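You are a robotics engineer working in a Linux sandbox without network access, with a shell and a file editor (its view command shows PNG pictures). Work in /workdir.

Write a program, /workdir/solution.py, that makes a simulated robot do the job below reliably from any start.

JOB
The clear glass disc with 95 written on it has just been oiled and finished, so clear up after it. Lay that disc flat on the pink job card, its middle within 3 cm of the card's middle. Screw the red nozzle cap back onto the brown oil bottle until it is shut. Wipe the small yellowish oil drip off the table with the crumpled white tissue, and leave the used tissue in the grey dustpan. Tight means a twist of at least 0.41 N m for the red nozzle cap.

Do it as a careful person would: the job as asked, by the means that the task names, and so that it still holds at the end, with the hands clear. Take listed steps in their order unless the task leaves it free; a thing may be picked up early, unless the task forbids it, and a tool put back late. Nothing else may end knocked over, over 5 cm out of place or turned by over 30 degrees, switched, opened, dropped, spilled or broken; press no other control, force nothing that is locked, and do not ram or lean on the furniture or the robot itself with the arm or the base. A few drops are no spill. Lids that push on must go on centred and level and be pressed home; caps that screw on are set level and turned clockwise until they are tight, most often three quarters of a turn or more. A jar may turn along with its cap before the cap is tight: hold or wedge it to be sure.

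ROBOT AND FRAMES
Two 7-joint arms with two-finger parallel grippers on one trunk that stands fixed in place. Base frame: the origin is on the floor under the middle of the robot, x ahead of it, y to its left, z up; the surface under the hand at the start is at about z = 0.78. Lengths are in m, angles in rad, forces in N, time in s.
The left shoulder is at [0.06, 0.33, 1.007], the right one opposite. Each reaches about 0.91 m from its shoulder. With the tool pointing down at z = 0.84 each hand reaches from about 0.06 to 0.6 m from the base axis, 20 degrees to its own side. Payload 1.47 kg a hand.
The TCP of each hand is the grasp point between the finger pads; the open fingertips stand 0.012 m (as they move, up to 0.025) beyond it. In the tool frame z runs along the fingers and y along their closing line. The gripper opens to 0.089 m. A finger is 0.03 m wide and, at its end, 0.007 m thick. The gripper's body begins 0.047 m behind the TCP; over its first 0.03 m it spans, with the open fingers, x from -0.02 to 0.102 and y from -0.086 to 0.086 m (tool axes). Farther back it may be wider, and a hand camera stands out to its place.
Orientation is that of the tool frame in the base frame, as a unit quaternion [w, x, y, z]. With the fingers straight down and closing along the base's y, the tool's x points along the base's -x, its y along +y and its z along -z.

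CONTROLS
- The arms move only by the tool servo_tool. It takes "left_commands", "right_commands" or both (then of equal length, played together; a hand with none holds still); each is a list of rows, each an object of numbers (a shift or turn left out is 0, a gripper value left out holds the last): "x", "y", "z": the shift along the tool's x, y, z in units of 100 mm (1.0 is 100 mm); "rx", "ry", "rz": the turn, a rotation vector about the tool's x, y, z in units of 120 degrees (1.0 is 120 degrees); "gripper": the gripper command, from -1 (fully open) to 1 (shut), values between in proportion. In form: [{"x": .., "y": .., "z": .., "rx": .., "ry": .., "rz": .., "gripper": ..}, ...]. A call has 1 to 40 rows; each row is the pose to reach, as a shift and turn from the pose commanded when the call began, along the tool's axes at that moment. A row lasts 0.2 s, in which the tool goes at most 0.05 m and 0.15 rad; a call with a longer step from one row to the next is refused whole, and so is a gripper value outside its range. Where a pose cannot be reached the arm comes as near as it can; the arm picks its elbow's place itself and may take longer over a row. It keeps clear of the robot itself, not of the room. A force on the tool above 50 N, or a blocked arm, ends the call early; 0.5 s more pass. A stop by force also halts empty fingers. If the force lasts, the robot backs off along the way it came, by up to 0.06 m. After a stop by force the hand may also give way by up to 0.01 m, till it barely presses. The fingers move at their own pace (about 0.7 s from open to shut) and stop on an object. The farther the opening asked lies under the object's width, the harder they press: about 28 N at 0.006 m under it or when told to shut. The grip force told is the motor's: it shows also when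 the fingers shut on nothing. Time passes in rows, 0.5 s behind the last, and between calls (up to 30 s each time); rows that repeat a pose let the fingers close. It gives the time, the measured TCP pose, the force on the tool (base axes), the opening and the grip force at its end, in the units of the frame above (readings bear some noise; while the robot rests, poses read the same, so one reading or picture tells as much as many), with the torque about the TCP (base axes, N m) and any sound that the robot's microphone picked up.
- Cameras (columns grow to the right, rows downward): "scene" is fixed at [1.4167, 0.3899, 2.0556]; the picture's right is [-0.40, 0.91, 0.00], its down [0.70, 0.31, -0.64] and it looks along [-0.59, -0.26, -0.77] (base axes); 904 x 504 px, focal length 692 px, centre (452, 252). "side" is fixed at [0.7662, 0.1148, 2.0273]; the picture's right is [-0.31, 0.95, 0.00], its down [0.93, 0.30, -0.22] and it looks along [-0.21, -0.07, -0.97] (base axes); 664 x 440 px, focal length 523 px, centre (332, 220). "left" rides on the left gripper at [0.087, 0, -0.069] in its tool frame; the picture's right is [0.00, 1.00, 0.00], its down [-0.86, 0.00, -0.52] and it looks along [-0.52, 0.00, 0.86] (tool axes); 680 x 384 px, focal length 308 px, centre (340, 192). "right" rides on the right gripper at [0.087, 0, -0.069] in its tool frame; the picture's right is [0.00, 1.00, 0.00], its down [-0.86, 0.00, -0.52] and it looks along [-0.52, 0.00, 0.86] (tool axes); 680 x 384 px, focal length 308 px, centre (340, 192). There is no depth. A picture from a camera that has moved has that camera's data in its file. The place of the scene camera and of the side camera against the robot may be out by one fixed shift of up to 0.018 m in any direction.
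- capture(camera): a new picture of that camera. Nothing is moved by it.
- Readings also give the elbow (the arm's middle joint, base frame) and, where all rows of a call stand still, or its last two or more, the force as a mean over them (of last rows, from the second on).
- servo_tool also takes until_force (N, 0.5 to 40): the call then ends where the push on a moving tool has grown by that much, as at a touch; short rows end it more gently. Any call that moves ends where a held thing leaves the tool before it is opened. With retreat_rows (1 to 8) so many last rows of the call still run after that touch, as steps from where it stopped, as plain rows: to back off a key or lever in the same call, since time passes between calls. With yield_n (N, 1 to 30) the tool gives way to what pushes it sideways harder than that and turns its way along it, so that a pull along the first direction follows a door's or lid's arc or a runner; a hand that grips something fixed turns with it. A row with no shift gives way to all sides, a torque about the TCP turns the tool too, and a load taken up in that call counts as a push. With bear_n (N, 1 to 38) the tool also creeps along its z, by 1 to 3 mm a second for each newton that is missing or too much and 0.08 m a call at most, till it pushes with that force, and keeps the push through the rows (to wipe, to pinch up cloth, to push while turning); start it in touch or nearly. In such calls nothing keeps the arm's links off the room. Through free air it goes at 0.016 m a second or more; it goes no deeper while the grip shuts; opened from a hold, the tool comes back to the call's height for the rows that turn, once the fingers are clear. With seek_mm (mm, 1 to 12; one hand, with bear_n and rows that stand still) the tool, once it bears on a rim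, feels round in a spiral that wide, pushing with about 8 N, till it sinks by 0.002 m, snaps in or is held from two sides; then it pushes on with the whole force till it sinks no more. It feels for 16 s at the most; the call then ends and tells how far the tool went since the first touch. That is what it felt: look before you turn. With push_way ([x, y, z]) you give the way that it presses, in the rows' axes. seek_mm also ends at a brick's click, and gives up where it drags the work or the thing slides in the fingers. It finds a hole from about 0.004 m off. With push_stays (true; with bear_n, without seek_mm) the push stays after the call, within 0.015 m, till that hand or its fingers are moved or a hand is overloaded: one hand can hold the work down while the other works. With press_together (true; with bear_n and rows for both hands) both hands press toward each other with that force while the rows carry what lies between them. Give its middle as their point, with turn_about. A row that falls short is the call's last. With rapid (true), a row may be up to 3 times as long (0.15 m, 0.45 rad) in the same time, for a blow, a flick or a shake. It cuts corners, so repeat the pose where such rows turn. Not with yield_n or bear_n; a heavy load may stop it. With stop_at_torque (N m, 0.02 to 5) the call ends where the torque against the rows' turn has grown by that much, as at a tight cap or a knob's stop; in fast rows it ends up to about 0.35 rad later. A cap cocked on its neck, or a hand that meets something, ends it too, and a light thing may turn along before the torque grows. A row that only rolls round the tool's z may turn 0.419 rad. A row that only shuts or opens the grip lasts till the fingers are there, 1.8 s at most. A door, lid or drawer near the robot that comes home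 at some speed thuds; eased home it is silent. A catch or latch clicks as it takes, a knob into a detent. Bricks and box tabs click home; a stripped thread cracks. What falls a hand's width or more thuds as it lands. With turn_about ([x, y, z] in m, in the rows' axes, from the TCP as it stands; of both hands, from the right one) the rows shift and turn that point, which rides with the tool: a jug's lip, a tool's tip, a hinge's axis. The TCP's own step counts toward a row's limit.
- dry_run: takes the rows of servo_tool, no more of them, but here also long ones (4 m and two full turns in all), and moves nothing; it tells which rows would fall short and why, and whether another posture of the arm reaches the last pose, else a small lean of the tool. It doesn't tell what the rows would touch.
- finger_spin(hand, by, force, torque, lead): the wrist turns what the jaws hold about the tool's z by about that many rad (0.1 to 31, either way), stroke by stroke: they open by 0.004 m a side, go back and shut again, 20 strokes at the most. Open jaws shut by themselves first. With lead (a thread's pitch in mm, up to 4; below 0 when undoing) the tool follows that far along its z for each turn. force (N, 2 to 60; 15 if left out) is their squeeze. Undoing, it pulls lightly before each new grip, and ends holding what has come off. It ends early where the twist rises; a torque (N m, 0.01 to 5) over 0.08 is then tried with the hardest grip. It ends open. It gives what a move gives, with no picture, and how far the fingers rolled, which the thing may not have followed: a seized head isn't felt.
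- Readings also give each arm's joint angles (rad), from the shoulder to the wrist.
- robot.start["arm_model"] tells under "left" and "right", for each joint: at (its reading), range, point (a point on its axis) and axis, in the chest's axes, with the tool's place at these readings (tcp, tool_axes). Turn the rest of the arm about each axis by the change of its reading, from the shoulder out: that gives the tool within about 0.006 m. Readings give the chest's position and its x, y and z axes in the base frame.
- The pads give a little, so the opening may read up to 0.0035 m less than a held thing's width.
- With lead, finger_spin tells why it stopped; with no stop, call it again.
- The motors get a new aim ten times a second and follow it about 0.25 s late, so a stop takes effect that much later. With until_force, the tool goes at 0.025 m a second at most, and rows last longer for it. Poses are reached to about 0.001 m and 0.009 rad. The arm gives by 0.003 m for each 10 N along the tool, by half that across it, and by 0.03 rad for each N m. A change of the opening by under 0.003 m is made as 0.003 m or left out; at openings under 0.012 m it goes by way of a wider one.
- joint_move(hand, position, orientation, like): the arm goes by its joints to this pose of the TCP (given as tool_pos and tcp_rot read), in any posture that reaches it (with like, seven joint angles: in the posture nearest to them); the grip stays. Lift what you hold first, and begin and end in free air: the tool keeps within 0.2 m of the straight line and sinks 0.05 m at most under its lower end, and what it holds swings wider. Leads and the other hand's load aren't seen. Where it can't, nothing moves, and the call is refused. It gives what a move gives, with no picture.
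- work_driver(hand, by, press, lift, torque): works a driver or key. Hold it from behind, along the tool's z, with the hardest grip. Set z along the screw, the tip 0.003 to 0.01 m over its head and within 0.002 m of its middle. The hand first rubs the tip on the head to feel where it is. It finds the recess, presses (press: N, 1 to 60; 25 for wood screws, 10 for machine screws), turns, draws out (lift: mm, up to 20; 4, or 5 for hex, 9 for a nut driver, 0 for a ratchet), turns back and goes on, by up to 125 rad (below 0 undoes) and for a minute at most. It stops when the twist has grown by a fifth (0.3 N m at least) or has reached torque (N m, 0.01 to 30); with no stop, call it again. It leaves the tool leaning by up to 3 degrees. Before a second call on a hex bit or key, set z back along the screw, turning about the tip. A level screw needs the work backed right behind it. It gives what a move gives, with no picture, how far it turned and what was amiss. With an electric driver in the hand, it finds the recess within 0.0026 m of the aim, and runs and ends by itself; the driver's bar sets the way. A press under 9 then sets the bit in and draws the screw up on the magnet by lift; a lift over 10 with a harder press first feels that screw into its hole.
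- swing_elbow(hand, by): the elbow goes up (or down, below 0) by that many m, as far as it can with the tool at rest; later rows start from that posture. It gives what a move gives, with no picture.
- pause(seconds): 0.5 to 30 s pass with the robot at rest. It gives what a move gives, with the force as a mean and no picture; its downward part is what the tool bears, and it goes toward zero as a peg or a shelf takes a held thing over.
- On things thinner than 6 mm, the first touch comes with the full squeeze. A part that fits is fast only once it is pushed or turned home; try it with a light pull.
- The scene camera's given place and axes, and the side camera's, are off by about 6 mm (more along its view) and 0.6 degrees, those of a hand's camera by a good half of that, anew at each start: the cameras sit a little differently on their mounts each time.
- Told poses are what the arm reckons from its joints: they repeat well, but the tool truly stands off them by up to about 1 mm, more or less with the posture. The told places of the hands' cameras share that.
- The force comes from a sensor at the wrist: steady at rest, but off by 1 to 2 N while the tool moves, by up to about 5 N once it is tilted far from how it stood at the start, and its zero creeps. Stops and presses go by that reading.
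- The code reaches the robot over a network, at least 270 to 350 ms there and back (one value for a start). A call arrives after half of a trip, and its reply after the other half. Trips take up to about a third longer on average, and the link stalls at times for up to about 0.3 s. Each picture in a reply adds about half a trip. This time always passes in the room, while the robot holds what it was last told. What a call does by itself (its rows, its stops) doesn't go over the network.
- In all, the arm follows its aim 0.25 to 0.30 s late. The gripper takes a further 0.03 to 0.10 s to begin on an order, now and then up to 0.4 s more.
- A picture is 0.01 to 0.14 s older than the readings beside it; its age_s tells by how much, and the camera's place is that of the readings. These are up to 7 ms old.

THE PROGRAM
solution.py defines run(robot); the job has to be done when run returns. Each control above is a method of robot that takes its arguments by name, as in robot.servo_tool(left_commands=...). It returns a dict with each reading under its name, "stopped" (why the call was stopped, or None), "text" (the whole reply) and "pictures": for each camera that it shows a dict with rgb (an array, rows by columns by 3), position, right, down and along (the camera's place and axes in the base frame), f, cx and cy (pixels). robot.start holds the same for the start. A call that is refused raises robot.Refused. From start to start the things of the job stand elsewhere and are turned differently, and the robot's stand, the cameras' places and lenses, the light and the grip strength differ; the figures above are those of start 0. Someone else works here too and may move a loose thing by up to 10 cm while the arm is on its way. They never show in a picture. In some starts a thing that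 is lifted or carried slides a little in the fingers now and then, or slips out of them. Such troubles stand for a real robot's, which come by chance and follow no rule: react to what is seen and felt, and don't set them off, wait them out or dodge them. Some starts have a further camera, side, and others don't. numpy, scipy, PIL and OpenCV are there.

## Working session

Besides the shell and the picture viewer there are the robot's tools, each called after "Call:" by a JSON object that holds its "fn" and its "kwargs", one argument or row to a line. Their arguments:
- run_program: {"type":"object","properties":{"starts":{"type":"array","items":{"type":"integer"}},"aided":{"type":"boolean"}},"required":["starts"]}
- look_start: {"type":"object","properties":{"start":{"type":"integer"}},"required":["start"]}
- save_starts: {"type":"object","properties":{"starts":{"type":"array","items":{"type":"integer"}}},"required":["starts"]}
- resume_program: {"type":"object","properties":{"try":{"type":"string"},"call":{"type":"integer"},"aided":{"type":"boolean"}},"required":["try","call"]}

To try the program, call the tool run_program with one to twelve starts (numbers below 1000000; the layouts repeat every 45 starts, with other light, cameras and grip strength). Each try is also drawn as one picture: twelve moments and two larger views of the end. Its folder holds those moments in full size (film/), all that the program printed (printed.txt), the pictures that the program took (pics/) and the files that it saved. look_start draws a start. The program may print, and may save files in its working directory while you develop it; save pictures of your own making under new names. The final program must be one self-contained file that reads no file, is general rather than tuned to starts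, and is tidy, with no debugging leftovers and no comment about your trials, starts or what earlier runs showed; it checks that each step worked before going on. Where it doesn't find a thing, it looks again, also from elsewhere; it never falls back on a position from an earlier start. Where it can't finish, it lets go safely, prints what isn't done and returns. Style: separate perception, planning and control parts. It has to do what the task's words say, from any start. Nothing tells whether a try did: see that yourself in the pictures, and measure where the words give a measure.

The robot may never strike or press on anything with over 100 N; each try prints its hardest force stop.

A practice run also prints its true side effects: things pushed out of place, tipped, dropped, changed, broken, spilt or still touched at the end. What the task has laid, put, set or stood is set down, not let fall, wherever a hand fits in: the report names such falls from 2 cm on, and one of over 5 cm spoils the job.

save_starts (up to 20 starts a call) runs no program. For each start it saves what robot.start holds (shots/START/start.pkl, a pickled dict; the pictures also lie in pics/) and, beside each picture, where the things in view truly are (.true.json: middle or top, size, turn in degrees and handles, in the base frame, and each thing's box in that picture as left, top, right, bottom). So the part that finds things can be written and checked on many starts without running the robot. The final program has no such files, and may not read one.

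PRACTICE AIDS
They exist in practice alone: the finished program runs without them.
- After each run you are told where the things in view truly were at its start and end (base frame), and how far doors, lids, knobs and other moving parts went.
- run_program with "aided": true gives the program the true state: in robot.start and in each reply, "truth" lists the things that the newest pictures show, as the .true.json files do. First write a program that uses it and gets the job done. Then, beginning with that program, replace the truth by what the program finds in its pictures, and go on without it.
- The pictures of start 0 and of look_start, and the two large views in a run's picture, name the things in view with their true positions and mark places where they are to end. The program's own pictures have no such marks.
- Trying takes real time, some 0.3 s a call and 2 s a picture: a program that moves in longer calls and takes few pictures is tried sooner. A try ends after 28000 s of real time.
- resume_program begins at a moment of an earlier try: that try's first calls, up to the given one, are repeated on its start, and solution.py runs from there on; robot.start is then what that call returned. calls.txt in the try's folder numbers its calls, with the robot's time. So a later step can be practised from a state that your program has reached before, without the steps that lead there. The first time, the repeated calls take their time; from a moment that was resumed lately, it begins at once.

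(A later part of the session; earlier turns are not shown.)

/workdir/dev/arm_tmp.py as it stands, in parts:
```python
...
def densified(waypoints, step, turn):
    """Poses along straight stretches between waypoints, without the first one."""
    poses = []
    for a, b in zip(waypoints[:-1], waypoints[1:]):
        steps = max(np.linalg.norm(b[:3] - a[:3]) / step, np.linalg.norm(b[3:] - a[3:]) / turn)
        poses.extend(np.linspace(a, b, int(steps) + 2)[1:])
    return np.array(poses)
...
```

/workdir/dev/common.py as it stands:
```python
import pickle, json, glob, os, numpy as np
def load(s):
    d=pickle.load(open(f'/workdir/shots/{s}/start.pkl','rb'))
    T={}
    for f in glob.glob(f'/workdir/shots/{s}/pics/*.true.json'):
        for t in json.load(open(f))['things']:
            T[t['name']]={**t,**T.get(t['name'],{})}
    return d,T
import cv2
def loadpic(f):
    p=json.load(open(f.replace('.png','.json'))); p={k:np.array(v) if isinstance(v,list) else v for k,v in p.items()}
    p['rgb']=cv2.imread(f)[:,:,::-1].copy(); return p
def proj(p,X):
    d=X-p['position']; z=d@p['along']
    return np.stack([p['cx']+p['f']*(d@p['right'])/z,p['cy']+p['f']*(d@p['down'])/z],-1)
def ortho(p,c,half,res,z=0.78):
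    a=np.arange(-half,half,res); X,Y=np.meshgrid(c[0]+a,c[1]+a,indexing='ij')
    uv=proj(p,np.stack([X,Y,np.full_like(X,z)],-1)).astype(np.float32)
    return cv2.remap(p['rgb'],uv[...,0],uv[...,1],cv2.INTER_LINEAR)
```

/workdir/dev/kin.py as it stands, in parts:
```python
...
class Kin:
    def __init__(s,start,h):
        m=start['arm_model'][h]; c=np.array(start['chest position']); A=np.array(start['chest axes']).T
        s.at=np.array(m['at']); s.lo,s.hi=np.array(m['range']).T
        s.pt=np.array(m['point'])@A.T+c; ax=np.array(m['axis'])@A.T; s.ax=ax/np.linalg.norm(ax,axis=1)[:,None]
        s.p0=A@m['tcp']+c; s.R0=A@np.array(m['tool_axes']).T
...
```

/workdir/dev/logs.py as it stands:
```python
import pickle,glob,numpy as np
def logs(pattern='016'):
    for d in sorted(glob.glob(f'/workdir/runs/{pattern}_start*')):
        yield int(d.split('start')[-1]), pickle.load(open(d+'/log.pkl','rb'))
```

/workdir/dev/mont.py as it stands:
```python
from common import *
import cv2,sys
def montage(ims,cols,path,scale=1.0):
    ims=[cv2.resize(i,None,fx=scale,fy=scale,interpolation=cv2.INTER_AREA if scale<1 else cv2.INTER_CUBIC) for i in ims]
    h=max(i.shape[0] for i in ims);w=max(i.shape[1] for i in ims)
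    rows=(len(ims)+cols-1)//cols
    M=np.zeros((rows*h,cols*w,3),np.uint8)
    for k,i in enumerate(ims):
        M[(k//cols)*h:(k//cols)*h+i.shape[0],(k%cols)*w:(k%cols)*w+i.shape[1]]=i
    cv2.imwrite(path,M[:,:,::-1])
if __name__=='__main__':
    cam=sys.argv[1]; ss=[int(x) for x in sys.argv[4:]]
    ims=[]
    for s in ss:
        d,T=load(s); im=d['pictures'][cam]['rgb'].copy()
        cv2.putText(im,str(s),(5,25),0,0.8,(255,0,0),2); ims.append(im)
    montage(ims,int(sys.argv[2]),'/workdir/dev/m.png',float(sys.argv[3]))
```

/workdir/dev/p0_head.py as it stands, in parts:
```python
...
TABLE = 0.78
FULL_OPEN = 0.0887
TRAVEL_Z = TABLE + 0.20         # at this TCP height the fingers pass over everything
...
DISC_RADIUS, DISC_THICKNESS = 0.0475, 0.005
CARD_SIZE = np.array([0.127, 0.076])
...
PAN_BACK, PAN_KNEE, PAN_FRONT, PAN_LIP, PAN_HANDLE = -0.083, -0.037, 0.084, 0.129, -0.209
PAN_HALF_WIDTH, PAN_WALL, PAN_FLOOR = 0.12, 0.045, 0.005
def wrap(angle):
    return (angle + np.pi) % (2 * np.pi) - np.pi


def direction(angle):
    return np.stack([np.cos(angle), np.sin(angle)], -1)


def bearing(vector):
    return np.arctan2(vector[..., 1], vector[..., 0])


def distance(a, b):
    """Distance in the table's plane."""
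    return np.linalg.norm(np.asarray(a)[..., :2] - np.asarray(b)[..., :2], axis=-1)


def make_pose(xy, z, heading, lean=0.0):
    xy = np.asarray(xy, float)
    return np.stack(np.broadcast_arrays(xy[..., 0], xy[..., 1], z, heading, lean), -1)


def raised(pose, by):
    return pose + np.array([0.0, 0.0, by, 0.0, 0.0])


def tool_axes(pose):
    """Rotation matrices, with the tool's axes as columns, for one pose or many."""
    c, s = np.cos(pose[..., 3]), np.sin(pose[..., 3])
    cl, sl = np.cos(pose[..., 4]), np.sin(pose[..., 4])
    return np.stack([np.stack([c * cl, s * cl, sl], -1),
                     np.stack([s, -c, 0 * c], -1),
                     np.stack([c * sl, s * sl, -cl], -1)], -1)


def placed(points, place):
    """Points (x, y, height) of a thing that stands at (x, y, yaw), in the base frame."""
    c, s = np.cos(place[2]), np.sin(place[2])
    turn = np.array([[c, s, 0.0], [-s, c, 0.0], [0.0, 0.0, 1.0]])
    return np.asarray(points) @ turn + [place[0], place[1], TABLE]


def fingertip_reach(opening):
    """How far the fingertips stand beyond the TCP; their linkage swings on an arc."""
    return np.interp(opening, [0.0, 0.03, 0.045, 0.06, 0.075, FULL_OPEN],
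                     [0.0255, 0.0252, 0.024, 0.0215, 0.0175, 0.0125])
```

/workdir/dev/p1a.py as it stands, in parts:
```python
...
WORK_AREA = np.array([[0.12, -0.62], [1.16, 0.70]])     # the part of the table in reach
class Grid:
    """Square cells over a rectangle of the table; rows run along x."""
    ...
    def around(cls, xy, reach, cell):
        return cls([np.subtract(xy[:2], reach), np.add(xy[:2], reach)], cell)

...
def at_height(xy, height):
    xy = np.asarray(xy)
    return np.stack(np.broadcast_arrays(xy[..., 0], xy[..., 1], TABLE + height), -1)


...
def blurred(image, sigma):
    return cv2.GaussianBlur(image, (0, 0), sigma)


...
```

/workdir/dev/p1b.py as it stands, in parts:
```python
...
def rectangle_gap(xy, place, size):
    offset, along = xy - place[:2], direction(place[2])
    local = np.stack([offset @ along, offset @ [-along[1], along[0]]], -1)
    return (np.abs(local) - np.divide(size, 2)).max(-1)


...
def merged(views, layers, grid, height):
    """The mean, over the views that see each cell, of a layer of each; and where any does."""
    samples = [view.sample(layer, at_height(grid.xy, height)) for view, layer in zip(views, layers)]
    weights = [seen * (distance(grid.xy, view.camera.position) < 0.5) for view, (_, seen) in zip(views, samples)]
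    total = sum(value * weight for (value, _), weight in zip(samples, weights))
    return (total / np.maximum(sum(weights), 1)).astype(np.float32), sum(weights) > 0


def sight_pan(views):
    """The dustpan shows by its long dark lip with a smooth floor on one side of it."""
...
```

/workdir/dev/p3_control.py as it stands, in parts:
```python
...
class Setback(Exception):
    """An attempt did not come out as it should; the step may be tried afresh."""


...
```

```bash
cd /workdir/dev && cat > p1c.py <<'EOF'


def find_clutter(views):
    """Spots where every view shows something darker, brighter or more coloured than the table."""
    grid = Grid(WORK_AREA + [[0.14, 0.0], [0.0, 0.0]], 0.012)
    odd = [(view.grey < 0.5) | (view.grey > 1.7) | (np.ptp(view.rgb, axis=2) > 0.45 * view.rgb.max(2))
           for view in views]
    share, seen = merged(views, [blurred(each.astype(np.float32), 2.0) for each in odd], grid, 0.01)
    return grid.xy[seen & (share > 0.6)]


class Scene:
    """Where the things of the job were last seen, and what else lies about."""

    SIGHTERS = {"disc": sight_disc, "card": sight_card, "cap": sight_cap,
                "bottle": sight_bottle, "tissue": sight_tissue, "drip": sight_drip}

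    def __init__(self):
        self.places = {}
        self.clutter = np.empty((0, 2))

    def __getitem__(self, name):
        return self.places[name]

    def update(self, views, names):
        """Looks for the named things; tells for each one found how far it is from its last place."""
        shifts = {}
        for name in names:
            sightings = list(sight_pan(views)) if name == "pan" else [
                each for view in views for each in self.SIGHTERS[name](view)]
            if sightings:
                place = max(sightings, key=lambda each: each.quality).place
                shifts[name] = distance(place, self.places.get(name, np.full(2, np.inf)))
                self.places[name] = place
        return shifts

    def note_clutter(self, views):
        spots = find_clutter(views)
        for name, radius in {"cap": 0.035, "bottle": 0.05, "tissue": 0.045, "disc": 0.055}.items():
            if name in self.places:
                spots = spots[distance(spots, self[name]) > radius]
        for name, size in {"card": CARD_SIZE, "pan": (2 * PAN_LIP, 2 * PAN_HALF_WIDTH)}.items():
            if name in self.places:
                spots = spots[rectangle_gap(spots, self[name], size) > 0.015]
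        self.clutter = spots
EOF
cat > p2_planning.py <<'EOF'


# ======================================================================================
# Planning
# ======================================================================================

STEEPEST_UPRIGHT_LEAN = 1.2
WRIST_RANGE = np.pi - 0.45      # of the heading, either way from the arm's own bearing
CLUTTER_HEIGHT = 0.06
ROBOT_POSTS = [(0.06, 0.33, 0.075, 0.5), (0.06, -0.33, 0.075, 0.5), (0.0, 0.0, 0.06, 0.9)]

DISC_OFFSET = 0.031     # the disc is wider than the jaws open, so they take it by a chord
DISC_LIFT = 0.012
CAP_OPENING, CAP_GRIP_HEIGHT = 0.048, 0.003
NECK_OPENING, NECK_GRIP_HEIGHT = 0.06, 0.098
HOLD_HEIGHT, HOLD_LEAN, HOLD_SHORT, HOLD_RUN_UP = 0.057, np.radians(85), 0.014, 0.03
SWING_Z = TABLE + 0.30
# Postures of the right arm with its hand level, pointing to the right or left of the forearm.
LEVEL_POSTURES = np.array([[1.2, 0.9, -0.2, 1.6, -1.9, 1.1, 2.6], [1.0, 1.0, -0.6, 1.6, 2.4, 1.4, -2.4]])


class Setback(Exception):
    """An attempt did not come out as it should; the step may be tried afresh."""


class Arm:
    """What one arm can reach, and by which way."""

    def __init__(self, readings, side):
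        model = readings["arm_model"][side]
        chest, turn = np.array(readings["chest position"]), np.array(readings["chest axes"])
        self.rest = np.array(model["at"])
        self.limits = np.transpose(model["range"]) + [[0.12], [-0.12]]
        self.points, self.axes = model["point"] @ turn + chest, model["axis"] @ turn
        self.tcp, self.tool = model["tcp"] @ turn + chest, (model["tool_axes"] @ turn).T
        self.shoulder = self.points[0, :2]
        self.outward = 1 if side == "left" else -1

    def bearing_to(self, xy):
        return bearing(np.asarray(xy)[..., :2] - self.shoulder)

    def headings(self, xy, count=25):
        return self.bearing_to(xy) + np.linspace(-WRIST_RANGE, WRIST_RANGE, count)

    def reaches(self, poses):
        """For poses with the hand upright or leaning."""
        turn = poses[..., 3] - self.bearing_to(poses)
        outward_lean = np.degrees(poses[..., 4]) * np.cos(turn)
        farthest = np.interp(outward_lean, [-30, 0, 30, 45, 55], [0.55, 0.695, 0.82, 0.86, 0.87])
        nearest = np.interp(outward_lean, [0, 45], [0.18, 0.38])
        span = distance(poses, self.shoulder)
        return (span > nearest) & (span < farthest) & (np.abs(turn) < WRIST_RANGE + 0.01)

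    def route(self, start, goal, z):
        """Waypoints up to that height, round the shoulder and down again."""
        ends = [[distance(pose, self.shoulder), self.bearing_to(pose), max(pose[2], z), *pose[3:]]
                for pose in (start, goal)]
        way = np.linspace(*ends, 2 + int(abs(ends[0][1] - ends[1][1]) / 0.35))
        way[:, :2] = self.shoulder + way[:, :1] * direction(way[:, 1])
        return [*way, goal]

    def overview(self, xy, turn=0.0):
        """A pose from which the camera sees a place and all around it."""
        heading, span = self.bearing_to(xy), distance(xy, self.shoulder)
        stand = self.shoulder + np.clip(span - 0.06, 0.28, 0.76) * direction(heading)
        return make_pose(stand, TABLE + 0.27, heading + turn, np.interp(span, [0.6, 0.9], [0.35, 0.7]))

    def forward(self, joints):
        """TCP, tool axes, and a point and the axis of each joint, for many postures at once."""
        turn, shift = np.tile(np.eye(3), (len(joints), 1, 1)), np.zeros((len(joints), 3))
        points, axes = [], []
        for point, axis, angle in zip(self.points, self.axes, (joints - self.rest).T):
            points.append(turn @ point + shift)
            axes.append(turn @ axis)
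            turn = turn @ Rotation.from_rotvec(angle[:, None] * axis).as_matrix()
            shift = points[-1] - turn @ point
        return turn @ self.tcp + shift, turn @ self.tool, np.stack(points, 1), np.stack(axes, 1)

    def solve(self, poses, joints):
        """Postures near the given ones that reach the poses, and which of them do."""
        for _ in range(60):
            tcp, tool, points, axes = self.forward(joints)
            turn = Rotation.from_matrix(tool_axes(poses) @ tool.transpose(0, 2, 1)).as_rotvec()
            error = np.hstack([poses[:, :3] - tcp, 0.25 * turn])
            effect = np.concatenate([np.cross(axes, tcp[:, None] - points), 0.25 * axes], 2)
            damped = effect.transpose(0, 2, 1) @ effect + 1e-4 * np.eye(6)
            step = (effect @ np.linalg.solve(damped, error[..., None]))[..., 0]
            step /= np.maximum(1, np.abs(step).max(1, keepdims=True) / 0.3)
            joints = np.clip(joints + step, *self.limits)
        return joints, np.linalg.norm(error, axis=1) < 0.001

    def forearm(self, joints):
        """Spheres (x, y, z, radius) along the forearm and wrist of one posture."""
        points = self.forward(joints[None])[2][0]
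        centres = np.vstack([np.linspace(points[3], points[5], 8), points[6]])
        return np.column_stack([centres, np.full(len(centres), 0.06)])


def densified(waypoints, step, turn):
    """Poses along straight stretches between waypoints, without the first one."""
    poses = []
    for a, b in zip(waypoints[:-1], waypoints[1:]):
        steps = max(np.linalg.norm(b[:3] - a[:3]) / step, np.linalg.norm(b[3:] - a[3:]) / turn)
        poses.extend(np.linspace(a, b, int(steps) + 2)[1:])
    return np.array(poses)


def tips_at(xy, height, opening, heading, lean=0.0):
    """Poses that put the fingertips over a place, their lowest corner at that height."""
    reach, lean = fingertip_reach(opening), np.asarray(lean, float)
    tcp = np.asarray(xy)[..., :2] - (reach * np.sin(lean))[..., None] * direction(heading)
    return make_pose(tcp, TABLE + height + reach * np.cos(lean) + 0.015 * np.abs(np.sin(lean)), heading, lean)


def ahead(poses, by):
    """The poses shifted along their heading."""
    return make_pose(poses[..., :2] + np.asarray(by)[..., None] * direction(poses[..., 3]), *np.moveaxis(poses[..., 2:], -1, 0))


def hand_spheres(opening):
    """Spheres (x, y, z, radius) in tool axes that fill the hand."""
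    gap, tip = opening / 2, fingertip_reach(opening)
    one_side = [(-0.009, gap + 0.003, tip - 0.006, 0.006), (0.009, gap + 0.003, tip - 0.006, 0.006),
                (0.0, gap + 0.005, tip - 0.030, 0.016), (0.0, gap + 0.014, tip - 0.055, 0.019),
                (0.0, gap + 0.022, -0.065, 0.020), (0.0, 0.030, -0.070, 0.023),
                (0.0, 0.018, -0.100, 0.036), (0.0, 0.018, -0.130, 0.036), (-0.036, 0.012, -0.100, 0.023)]
    middle = [(0.095, 0.0, -0.080, 0.024), (0.062, 0.0, -0.105, 0.018),
              *[(0.0, 0.0, -back, 0.042) for back in (0.17, 0.22, 0.27)]]
    return np.vstack([one_side, np.multiply(one_side, [1, -1, 1, 1]), middle])


def spheres_at(poses, spheres):
    centres = poses[..., None, :3] + spheres[:, :3] @ np.swapaxes(tool_axes(poses), -1, -2)
    return np.concatenate([centres, np.broadcast_to(spheres[:, 3:], centres.shape[:-1] + (1,))], -1)


def posts_under(spheres):
    return np.column_stack([spheres[:, :2], spheres[:, 3], spheres[:, 2] + spheres[:, 3] - TABLE])


def posts_of(name, place):
    """Upright cylinders (x, y, radius, height) that fill a thing."""
    if name == "card":
        parts = [(x, y, 0.024, 0.002) for x in (-0.045, -0.015, 0.015, 0.045) for y in (-0.019, 0.019)]
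    elif name == "pan":
        parts = [(PAN_BACK, y, 0.012, PAN_WALL) for y in np.linspace(-PAN_HALF_WIDTH, PAN_HALF_WIDTH, 11)]
        parts += [(x, side * PAN_HALF_WIDTH, 0.012, np.interp(x, [PAN_KNEE, PAN_LIP], [PAN_WALL, 0.008]))
                  for x in np.linspace(PAN_BACK, PAN_LIP, 10) for side in (-1, 1)]
        parts += [(x, 0.0, 0.015, 0.066) for x in np.linspace(PAN_HANDLE, PAN_BACK, 6)]
    else:
        parts = [(0.0, 0.0, *part) for part in {
            "disc": [(DISC_RADIUS, 0.008)], "cap": [(0.0165, 0.02), (0.006, 0.044)],
            "bottle": [(0.0255, 0.085), (0.0165, 0.113), (0.006, 0.142)],
            "tissue": [(0.035, 0.035)], "drip": [(0.025, 0.02)]}[name]]
    parts = np.array(parts)
    return np.column_stack([placed(parts[:, :3], [*place, 0.0])[:, :2], parts[:, 2:]])


def obstacles(scene, *left_out):
    clutter = np.column_stack([scene.clutter, np.tile([0.01, CLUTTER_HEIGHT], (len(scene.clutter), 1))])
    things = [posts_of(name, place) for name, place in scene.places.items() if name not in left_out]
    return np.vstack([ROBOT_POSTS, clutter, *things])


def clearance(spheres, posts, enough=0.03):
    """The least gap between each set of spheres and the posts, counted up to what is enough."""
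    flat = spheres.reshape(-1, 4)
    least = np.full(len(flat), enough)
    for x, y, radius, height in posts:
        aside = np.hypot(flat[:, 0] - x, flat[:, 1] - y) - radius
        near = np.flatnonzero(aside < flat[:, 3] + enough)
        aside, above = aside[near], flat[near, 2] - TABLE - height
        gap = np.hypot(np.maximum(aside, 0), np.maximum(above, 0)) + np.minimum(np.maximum(aside, above), 0)
        least[near] = np.minimum(least[near], gap - flat[near, 3])
    return least.reshape(spheres.shape[:-1]).min(-1)


def roomiest(arm, poses, opening, posts, least, liking=0.0):
    """The pose in reach that has the most room around the hand, or None if all are too tight."""
    room = clearance(spheres_at(poses, hand_spheres(opening)), posts)
    twist = np.abs(poses[:, 3] - arm.bearing_to(poses))
    merit = np.where(arm.reaches(poses) & (room > least),
                     room - 0.002 * twist - 0.03 * np.abs(poses[:, 4]) + liking, -np.inf)
    return poses[merit.argmax()] if np.isfinite(merit.max()) else None


def plan_pinch(arm, xy, height, opening, posts, leans=(0.0,), least=0.007):
    heading, lean = np.reshape(np.meshgrid(arm.headings(xy), leans), (2, -1))
    return roomiest(arm, tips_at(xy, height, opening, heading, lean), opening, posts, least)


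def plan_disc_carry(arm, scene):
    """The side of the hand on which the disc lies, and the poses from its grasp to the card.

    The disc goes just over the table and round what stands there; only where no such way
    is free does it go over the top.
    """
    disc, card = scene["disc"][:2], scene["card"][:2]
    posts, hand = obstacles(scene, "disc", "card"), hand_spheres(FULL_OPEN)
    headings = arm.bearing_to((disc + card) / 2) + np.radians(np.arange(-180, 181, 15))
    middle = (disc + card) / 2
    detours = [middle + by * direction(angle) for by in (0.05, 0.1, 0.15) for angle in np.arange(0, 6.2, np.pi / 4)]
    detours = [middle] + sorted((via for via in detours if via[0] > 0.25),
                                key=lambda via: distance(via, disc) + distance(via, card))

    def holding(xy, heading, side, height=0.0):
        return ahead(tips_at(xy, height, FULL_OPEN, heading), -side * DISC_OFFSET)

    def room(poses, side):
        rim = [side * DISC_OFFSET, 0] + (DISC_RADIUS - 0.008) * direction(np.arange(0, 6.2, np.pi / 6))
        load = np.column_stack([rim, np.tile([fingertip_reach(FULL_OPEN) - 0.008, 0.008], (len(rim), 1))])
        return np.where(arm.reaches(poses), clearance(spheres_at(poses, np.vstack([hand, load])), posts), -1.0)

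    ends = []
    for side in (1, -1):
        grasps, drops = holding(disc, headings, side), holding(card, headings, side)
        grasp_room, drop_room = (np.minimum(room(poses, side), room(ahead(poses, -side * 0.012), side))
                                 for poses in (grasps, drops))
        off_card = clearance(spheres_at(grasps, hand), posts_of("card", scene["card"]), 0.01)
        ends += [(min(grasp_room[i], drop_room[j]) + off_card[i] + 0.002 * side - 0.006 * abs(headings[i] - headings[j])
                  - 0.002 * abs(headings[i] - arm.bearing_to(disc)), side, headings[i], headings[j])
                 for i in np.flatnonzero(grasp_room > 0.006) for j in np.flatnonzero(drop_room > 0.006)]
    if not ends:
        raise Setback("there is no room to take the disc or to lay it down")
    ends.sort(reverse=True)
    ends = np.array(ends[:250])
    for via in detours:
        line = np.vstack([np.linspace(disc, via, 9)[:-1], np.linspace(via, card, 9)])
        ways = np.array([holding(line, np.linspace(first, last, len(line)), side, DISC_LIFT)
                         for _, side, first, last in ends])
        least = np.zeros(len(ends))
        for side in (1, -1):
            chosen = ends[:, 1] == side
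            least[chosen] = room(ways[chosen], side)[:, 1:-1].min(1)
        if least.max() > 0.012:
            best = np.where(least > 0.012, least + ends[:, 0], -1).argmax()
            return ends[best, 1], ways[best]
    _, side, first, last = ends[0]
    start, goal = holding(disc, first, side, DISC_LIFT), holding(card, last, side, DISC_LIFT)
    return side, np.array([start, *arm.route(start, goal, TRAVEL_Z)])


def plan_hold(holder, turner, scene, bottle):
    """How the holder takes a bottle that stands there, such that the turner still gets at the cap.

    Gives the holder's pose, its posture high above it and the posts that stand for its arm.
    """
    if not turner.reaches(make_pose(bottle, TABLE, turner.bearing_to(bottle))):
        return None
    turns = np.radians([-75, -65, -55, -45, -35, -25, 25, 35, 45, 55, 65, 75])
    poses = ahead(make_pose(bottle, TABLE + HOLD_HEIGHT, holder.bearing_to(bottle) + turns, HOLD_LEAN), -HOLD_SHORT)
    posts, hand = obstacles(scene, "bottle", "drip"), hand_spheres(FULL_OPEN)
    room = np.minimum(*(clearance(spheres_at(ahead(poses, -by), hand), posts) for by in (0.0, HOLD_RUN_UP)))
    if room.max() < 0.008:
        return None
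    joints, reached = holder.solve(poses, LEVEL_POSTURES[(turns > 0).astype(int)])
    high = raised(ahead(poses, -HOLD_RUN_UP), SWING_Z - TABLE - HOLD_HEIGHT)
    high_joints, reached_high = holder.solve(high, joints)
    reached &= reached_high & (joints[:, 3] > 0.75) & (np.abs(high_joints - joints).max(1) < 1.2)
    plans = []
    for i in np.flatnonzero(reached & (room > 0.008)):
        forearm = holder.forearm(joints[i])
        own = posts_under(np.vstack([spheres_at(poses[i], hand_spheres(0.05)), forearm]))
        around_cap = np.vstack([obstacles(scene, "bottle", "cap"), posts_of("bottle", bottle), own])
        grasp = plan_pinch(turner, scene["cap"], CAP_GRIP_HEIGHT, CAP_OPENING, around_cap, least=0.01)
        if grasp is not None and clearance(forearm, posts) > 0.01:
            cap_room = clearance(spheres_at(grasp, hand_spheres(CAP_OPENING)), around_cap)
            merit = min(room[i], cap_room) - 0.01 * abs(abs(turns[i]) - 0.7)
            plans.append((merit, poses[i], high_joints[i], own))
    return max(plans, key=lambda plan: plan[0])[1:] if plans else None


def plan_bottle_shift(arm, scene, goal):
    """The poses at both ends of a straight, low carry of the bottle by its neck, or None."""
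    start, posts = scene["bottle"], obstacles(scene, "bottle")
    line = np.linspace(start, goal, 8)
    if clearance(np.column_stack([at_height(line[1:], 0.004), np.full(7, 0.0255)]), posts) < 0.004:
        return None
    heading, lean = np.reshape(np.meshgrid(arm.headings(start), [0.0, 0.25, 0.5]), (2, -1))
    ways = tips_at(line[:, None], NECK_GRIP_HEIGHT, NECK_OPENING, heading, lean)
    free = arm.reaches(ways) & (clearance(spheres_at(ways, hand_spheres(NECK_OPENING)), posts) > 0.01)
    grasp = roomiest(arm, ways[0], NECK_OPENING, posts, 0.01, np.where(free.all(0), 0.0, -np.inf))
    return None if grasp is None else (grasp, grasp + [*(goal - start), 0, 0, 0])


def plan_bottle_place(holder, turner, scene):
    """The nearest place, if possible its own, where the bottle can be held and capped."""
    bottle = scene["bottle"]
    shifts = [by * direction(angle) for by in (0.035, 0.07, 0.11, 0.16) for angle in np.arange(0, 6.2, np.pi / 6)]
    if plan_hold(holder, turner, scene, bottle):
        return bottle
    for place in bottle + shifts:
        if (place[0] > 0.3 and plan_bottle_shift(turner, scene, place)
                and all(plan_hold(holder, turner, scene, place + error) for error in [(0.003, 0.003), (-0.003, -0.003)])):
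            return place
    raise Setback("there is no place to hold the bottle")


def plan_wipe(arm, scene, middle):
    """Poses of a spiral that lets the tissue down onto the oil and rubs it round."""
    posts = obstacles(scene, "tissue", "drip") + [0.0, 0.0, WIPE_RADIUS, 0.0]
    pose = plan_pinch(arm, middle, WIPE_HEIGHTS[1], 0.0, posts, leans=(0.0, -0.3, 0.3))
    if pose is None:
        raise Setback("there is no room to wipe")
    share = np.linspace(0, 1, 120)
    radius = np.interp(share, [0, 0.1, 0.55, 0.8, 1], [0.004, 0.012, WIPE_RADIUS, WIPE_RADIUS, 0.008])
    angle = np.cumsum(np.minimum(0.007 / radius, 0.6))
    rise = np.interp(share, [0, 0.7], [WIPE_HEIGHTS[0] - WIPE_HEIGHTS[1], 0.0])
    return make_pose(pose[:2] + radius[:, None] * direction(angle), pose[2] + rise, *pose[3:])


def plan_pan_drop(arm, scene):
    """A pose that holds the tissue just over the dustpan's floor, as near its middle as may be."""
    spots = np.array([(x, y, 0.0) for x in np.linspace(-0.045, 0.05, 6) for y in np.linspace(-0.075, 0.075, 7)])
    index, turn, lean = np.reshape(np.meshgrid(np.arange(len(spots)), [-0.3, 0.0, 0.3], np.radians([0, 20, 35, 45, 55])), (3, -1))
    spots = spots[index.astype(int)]
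    xy = placed(spots, scene["pan"])
    poses = tips_at(xy, PAN_FLOOR + DROP_HEIGHT, 0.0, arm.bearing_to(xy) + turn, lean)
    pose = roomiest(arm, poses, DROP_OPENING, obstacles(scene, "tissue"), 0.006,
                    -0.5 * np.abs(spots[:, :2] / [0.07, 0.1]).max(1) ** 2 * 0.1)
    if pose is None:
        raise Setback("the dustpan is out of reach")
    return pose
WIPE_RADIUS, WIPE_HEIGHTS = 0.02, (0.021, 0.003)
DROP_HEIGHT, DROP_OPENING = 0.015, 0.05
TISSUE_GRIP_HEIGHT = 0.0225
EOF
cat > ev3.py <<'EOF'
exec(open('ev.py').read())
for f in ['p1c.py','p2_planning.py']: exec(compile(open(f).read(),f,'exec'))
from common import load
np.set_printoptions(precision=2,suppress=True,linewidth=200)
def truth_scene(T):
    sc=Scene(); P=sc.places
    for k,n in dict(disc='seamed glass disc',cap='red nozzle cap',bottle='oil bottle',tissue='crumpled tissue').items(): P[k]=np.array(T[n]['centre'][:2])
    P['card']=np.array([*T['job card']['centre'][:2],np.radians(T['job card']['yaw'])])
    P['pan']=np.array([*T['dustpan']['top'][:2],np.radians(T['dustpan']['yaw'])])
    P['drip']=P['tissue']+[-.155,.15]
    c=np.array(T['curled sandpaper']['centre'][:2]); g=Grid.around(c,0.06,0.012).xy.reshape(-1,2); sc.clutter=g[distance(g,c)<0.048]
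    return sc
if __name__=='__main__':
  for s in range(45):
    d,T=load(s); sc=truth_scene(T); L,R=Arm(d,'left'),Arm(d,'right'); t=time.time(); out=f'{s:2d}'
    try:
        side,way=plan_disc_carry(L,sc)
        out+=' disc side %+d h %4.0f>%4.0f det %.2f%s'%(side,np.degrees(way[0,3]),np.degrees(way[-1,3]),distance(way[1:],way[:-1]).sum()-distance(way[0],way[-1]),' HIGH' if way[:,2].max()>.9 else '')
        sc.places['disc']=sc['card'][:2]
        b=plan_bottle_place(R,L,sc); out+=' | shift %.3f'%distance(b,sc['bottle'])
        pose,q,own=plan_hold(R,L,sc,b); out+=' turn %3.0f'%np.degrees(pose[3]-R.bearing_to(b))
        del sc.places['cap']
        p=plan_pinch(R,sc['tissue'],TISSUE_GRIP_HEIGHT,FULL_OPEN,obstacles(sc,'tissue')); out+=' | tissue h %4.0f'%np.degrees(p[3])
        w=plan_wipe(R,sc,sc['drip']); out+=' wipe h %4.0f l %3.0f'%tuple(np.degrees(w[0,3:]))
        p=plan_pan_drop(R,sc); out+=' | pan r %.2f lean %2.0f off %.3f'%(distance(p,R.shoulder),np.degrees(p[4]),distance(ahead(p,0.025*np.sin(p[4])),sc['pan']))
    except Setback as e: out+=' !! '+str(e)
    print(out,'%.1fs'%(time.time()-t))
EOF
python3 ev3.py
```

```text
 0 disc side +1 h  -35> -35 det 0.00 | shift 0.000 turn -25 | tissue h   -2 wipe h   22 l   0 | pan r 0.84 lean 45 off 0.028 0.7s
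 1 disc side +1 h   92>  92 det -0.00 | shift 0.000 turn  35 | tissue h    4 wipe h   34 l   0 | pan r 0.83 lean 35 off 0.028 0.7s
 2 disc side +1 h  -38> -38 det 0.00 | shift 0.035 turn -25 | tissue h   10 wipe h   36 l   0 | pan r 0.86 lean 45 off 0.007 1.8s
 3 disc side +1 h   -8>  -8 det -0.00 | shift 0.000 turn -45 | tissue h    4 wipe h   34 l   0 | pan r 0.82 lean 35 off 0.007 0.7s
 4 disc side +1 h  -54> -54 det -0.00 | shift 0.000 turn -45 | tissue h   -3 wipe h   26 l   0 | pan r 0.85 lean 45 off 0.051 0.7s
 5 disc side +1 h  -44> -44 det -0.00 | shift 0.000 turn -45 | tissue h   -3 wipe h   26 l   0 | pan r 0.80 lean 35 off 0.028 0.7s
 6 disc side +1 h  -75> -75 det 0.00 | shift 0.000 turn -45 | tissue h   -3 wipe h   26 l   0 | pan r 0.82 lean 35 off 0.012 0.7s
 7 disc side +1 h  -56> -56 det -0.00 | shift 0.000 turn -45 | tissue h    4 wipe h   34 l   0 | pan r 0.82 lean 35 off 0.012 0.6s
 8 disc side +1 h  -64> -64 det 0.00 | shift 0.000 turn -25 | tissue h    4 wipe h   29 l   0 | pan r 0.83 lean 35 off 0.007 0.5s
 9 disc side +1 h  -45> -45 det 0.00 | shift 0.000 turn -35 | tissue h    4 wipe h   34 l   0 | pan r 0.85 lean 45 off 0.012 0.7s
10 disc side +1 h  -54> -54 det 0.00 | shift 0.000 turn -45 | tissue h   -3 wipe h   26 l   0 | pan r 0.77 lean 20 off 0.012 0.6s
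11 disc side +1 h  -57> -57 det 0.00 | shift 0.000 turn -45 | tissue h   -3 wipe h   26 l   0 | pan r 0.77 lean 20 off 0.007 0.6s
12 disc side +1 h  -40> -40 det 0.00 | shift 0.000 turn -35 | tissue h    4 wipe h   34 l   0 | pan r 0.82 lean 35 off 0.012 0.6s
13 disc side +1 h  -49> -49 det 0.00 | shift 0.000 turn  25 | tissue h   -3 wipe h   26 l   0 | pan r 0.71 lean 20 off 0.028 0.6s
14 disc side +1 h  -45> -45 det 0.00 | shift 0.000 turn  35 | tissue h   -2 wipe h   22 l   0 | pan r 0.76 lean 20 off 0.028 0.7s
15 disc side +1 h  -18> -18 det 0.00 | shift 0.000 turn -45 | tissue h    4 wipe h   34 l   0 !! the dustpan is out of reach 0.7s
16 disc side +1 h  -39> -39 det 0.00 | shift 0.000 turn -25 | tissue h   11 wipe h   41 l   0 | pan r 0.77 lean 20 off 0.012 0.7s
17 disc side +1 h  -52> -52 det 0.00 | shift 0.070 turn -45 | tissue h   -2 wipe h   22 l   0 | pan r 0.87 lean 55 off 0.012 2.1s
18 disc side +1 h  -44> -44 det -0.00 | shift 0.000 turn -45 | tissue h   11 wipe h   40 l   0 !! the dustpan is out of reach 0.5s
19 disc side +1 h  -21> -21 det 0.00 | shift 0.000 turn -45 | tissue h   11 wipe h   41 l   0 | pan r 0.77 lean 20 off 0.012 0.5s
20 disc side +1 h -120>-120 det 0.00 | shift 0.070 turn -45 | tissue h   -9 wipe h   17 l   0 | pan r 0.85 lean 45 off 0.028 0.8s
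21 disc side +1 h  -42> -42 det 0.00 | shift 0.000 turn -45 | tissue h   -3 wipe h   26 l   0 | pan r 0.81 lean 35 off 0.007 0.5s
22 disc side +1 h   -2>  -2 det -0.00 | shift 0.000 turn -45 | tissue h    4 wipe h   34 l   0 | pan r 0.77 lean 20 off 0.028 0.4s
23 disc side -1 h -123>-138 det 0.00 | shift 0.000 turn -45 | tissue h   -3 wipe h   26 l   0 | pan r 0.75 lean 20 off 0.028 1.0s
24 disc side +1 h -110>-110 det 0.00 | shift 0.000 turn -25 | tissue h    4 wipe h   34 l   0 | pan r 0.81 lean 35 off 0.012 0.5s
25 disc side +1 h  -77> -77 det 0.00 | shift 0.000 turn -25 | tissue h    4 wipe h   34 l   0 | pan r 0.87 lean 55 off 0.052 0.5s
26 disc side -1 h -150>-135 det 0.00 | shift 0.000 turn  45 | tissue h    4 wipe h   34 l   0 | pan r 0.82 lean 35 off 0.012 0.6s
27 disc side +1 h  -90> -90 det -0.00 | shift 0.000 turn -45 | tissue h   -3 wipe h   26 l   0 | pan r 0.69 lean  0 off 0.028 0.6s
28 disc side +1 h  -49> -49 det -0.00 | shift 0.000 turn -45 | tissue h    4 wipe h   34 l   0 | pan r 0.85 lean 45 off 0.028 0.4s
29 disc side +1 h  -97> -97 det 0.00 | shift 0.000 turn -65 | tissue h    4 wipe h  -18 l  17 | pan r 0.77 lean 20 off 0.028 0.4s
30 disc side +1 h  -41> -41 det 0.00 | shift 0.000 turn -45 | tissue h    4 wipe h   34 l   0 | pan r 0.84 lean 45 off 0.028 0.4s
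31 disc side +1 h  -93> -93 det 0.00 | shift 0.000 turn -25 | tissue h   -9 wipe h   17 l   0 | pan r 0.80 lean 35 off 0.007 0.4s
32 disc side -1 h  -53> -53 det 0.00 | shift 0.000 turn -25 | tissue h    4 wipe h   34 l   0 | pan r 0.76 lean 20 off 0.012 0.3s
33 disc side +1 h  -42> -42 det 0.00 | shift 0.035 turn  35 | tissue h    4 wipe h   34 l   0 | pan r 0.83 lean 35 off 0.028 1.7s
34 disc side +1 h   -5>  -5 det 0.00 | shift 0.035 turn  25 | tissue h   10 wipe h   36 l   0 | pan r 0.86 lean 55 off 0.012 1.3s
35 disc side +1 h  -65> -95 det 0.00 | shift 0.000 turn  45 | tissue h    4 wipe h   34 l   0 | pan r 0.78 lean 20 off 0.028 0.5s
36 disc side +1 h  -56> -56 det 0.00 | shift 0.070 turn -25 | tissue h   11 wipe h   41 l   0 | pan r 0.76 lean 20 off 0.007 2.7s
37 disc side +1 h  -54> -54 det 0.00 | shift 0.000 turn -25 | tissue h   -3 wipe h   26 l   0 !! the dustpan is out of reach 0.7s
38 disc side +1 h  -57> -57 det -0.00 | shift 0.000 turn  25 | tissue h   -2 wipe h   22 l   0 | pan r 0.86 lean 45 off 0.059 0.7s
39 disc side +1 h  -28> -28 det -0.00 | shift 0.000 turn -25 | tissue h   11 wipe h   41 l   0 | pan r 0.82 lean 35 off 0.007 0.4s
40 disc side +1 h  -53> -53 det 0.00 | shift 0.000 turn -25 | tissue h    4 wipe h   34 l   0 | pan r 0.82 lean 35 off 0.026 0.6s
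41 disc side +1 h    5>   5 det 0.00 | shift 0.035 turn -35 | tissue h   -3 wipe h   26 l   0 | pan r 0.85 lean 45 off 0.059 0.7s
42 disc side +1 h  -49> -49 det 0.00 | shift 0.000 turn -25 | tissue h    4 wipe h   34 l   0 | pan r 0.83 lean 35 off 0.007 0.4s
43 disc side +1 h  -36> -36 det 0.00 | shift 0.000 turn  25 | tissue h    4 wipe h   29 l   0 | pan r 0.80 lean 35 off 0.028 0.4s
44 disc side +1 h  -73> -73 det -0.00 | shift 0.000 turn -45 | tissue h    4 wipe h   34 l   0 | pan r 0.85 lean 45 off 0.028 0.4s
```

```bash
cd /workdir/dev && python3 - <<'EOF'
__name__='x'
exec(open('ev3.py').read())
np.set_printoptions(precision=3)
for s in (15,18,37,25,38,41,4):
    d,T=load(s); sc=truth_scene(T); R=Arm(d,'right'); p=sc['pan']
    g=np.array([(x,y,0) for x in np.linspace(-.0715,.0715,15) for y in np.linspace(-.101,.101,21)])
    dd=distance(placed(g,p),R.shoulder)
    print(s,p[:2],'rel yaw',np.degrees(wrap(p[2]-R.bearing_to(p))).round(),'dist',distance(p,R.shoulder).round(3),'nearest zone',dd.min().round(3),g[dd.argmin()])
R.limits=R.limits+np.array([[-.1],[.1]])
for lean in (30,45,55,65,75):
  for h in (0.045,0.07):
    r=np.arange(.78,.95,.005); P=make_pose(R.shoulder+r[:,None]*direction(0.2),TABLE+h,0.2,np.radians(lean))
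    out=[]
    for seed in ([1.2,1.0,0,1.0,0,0.5,0],[1.2,1.0,-.2,1.0,0.,-0.3,0]):
        q,ok=R.solve(P,np.tile(seed,(len(P),1))); q,ok=R.solve(P,q)
        J=R.forward(q)[2]
        out.append((r[ok].max().round(3),q[ok][-1].round(2),(J[ok][-1][[3,5],2]-TABLE).round(3)) if ok.any() else None)
    print(lean,h,out[0])
EOF
```

```text
15 [ 0.953 -0.246] rel yaw 2.0 dist 0.897 nearest zone 0.825 [-0.071  0.03   0.   ]
18 [ 0.938 -0.113] rel yaw 28.0 dist 0.905 nearest zone 0.796 [-0.071  0.101  0.   ]
37 [ 0.925 -0.177] rel yaw 7.0 dist 0.879 nearest zone 0.801 [-0.071  0.101  0.   ]
25 [ 0.978 -0.142] rel yaw 82.0 dist 0.937 nearest zone 0.83 [-0.071  0.101  0.   ]
38 [ 0.989 -0.235] rel yaw -116.0 dist 0.934 nearest zone 0.812 [ 0.071 -0.101  0.   ]
41 [ 0.963 -0.203] rel yaw -84.0 dist 0.912 nearest zone 0.806 [-0.071 -0.101  0.   ]
4 [ 0.938 -0.235] rel yaw -14.0 dist 0.883 nearest zone 0.793 [-0.071 -0.101  0.   ]
30 0.045 (np.float64(0.835), array([ 0.25,  1.3 , -0.16,  0.59,  0.19,  0.73, -0.06]), array([0.254, 0.221]))
30 0.07 (np.float64(0.835), array([ 0.25,  1.27, -0.17,  0.58,  0.2 ,  0.78, -0.06]), array([0.264, 0.246]))
45 0.045 (np.float64(0.875), array([ 0.2 ,  1.49, -0.01,  0.4 ,  0.01,  0.47, -0.  ]), array([0.199, 0.166]))
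45 0.07 (np.float64(0.875), array([ 0.23,  1.39, -0.09,  0.51,  0.13,  0.46, -0.05]), array([0.229, 0.191]))
55 0.045 (np.float64(0.885), array([ 0.21,  1.48, -0.02,  0.53,  0.03,  0.17, -0.02]), array([0.201, 0.124]))
55 0.07 (np.float64(0.89), array([ 0.21,  1.51, -0.02,  0.4 ,  0.04,  0.27, -0.01]), array([0.191, 0.149]))
65 0.045 (np.float64(0.885), array([ 0.19,  1.52,  0.  ,  0.59, -0.07, -0.1 ,  0.07]), array([0.189, 0.081]))
65 0.07 (np.float64(0.89), array([ 0.19,  1.48,  0.01,  0.6 , -0.06, -0.07,  0.05]), array([0.202, 0.106]))
75 0.045 (np.float64(0.875), array([ 0.22,  1.59, -0.14,  0.59, -0.05, -0.35,  0.18]), array([0.168, 0.037]))
75 0.07 (np.float64(0.885), array([ 0.2 ,  1.63, -0.08,  0.44, -0.08, -0.24,  0.16]), array([0.156, 0.061]))
```

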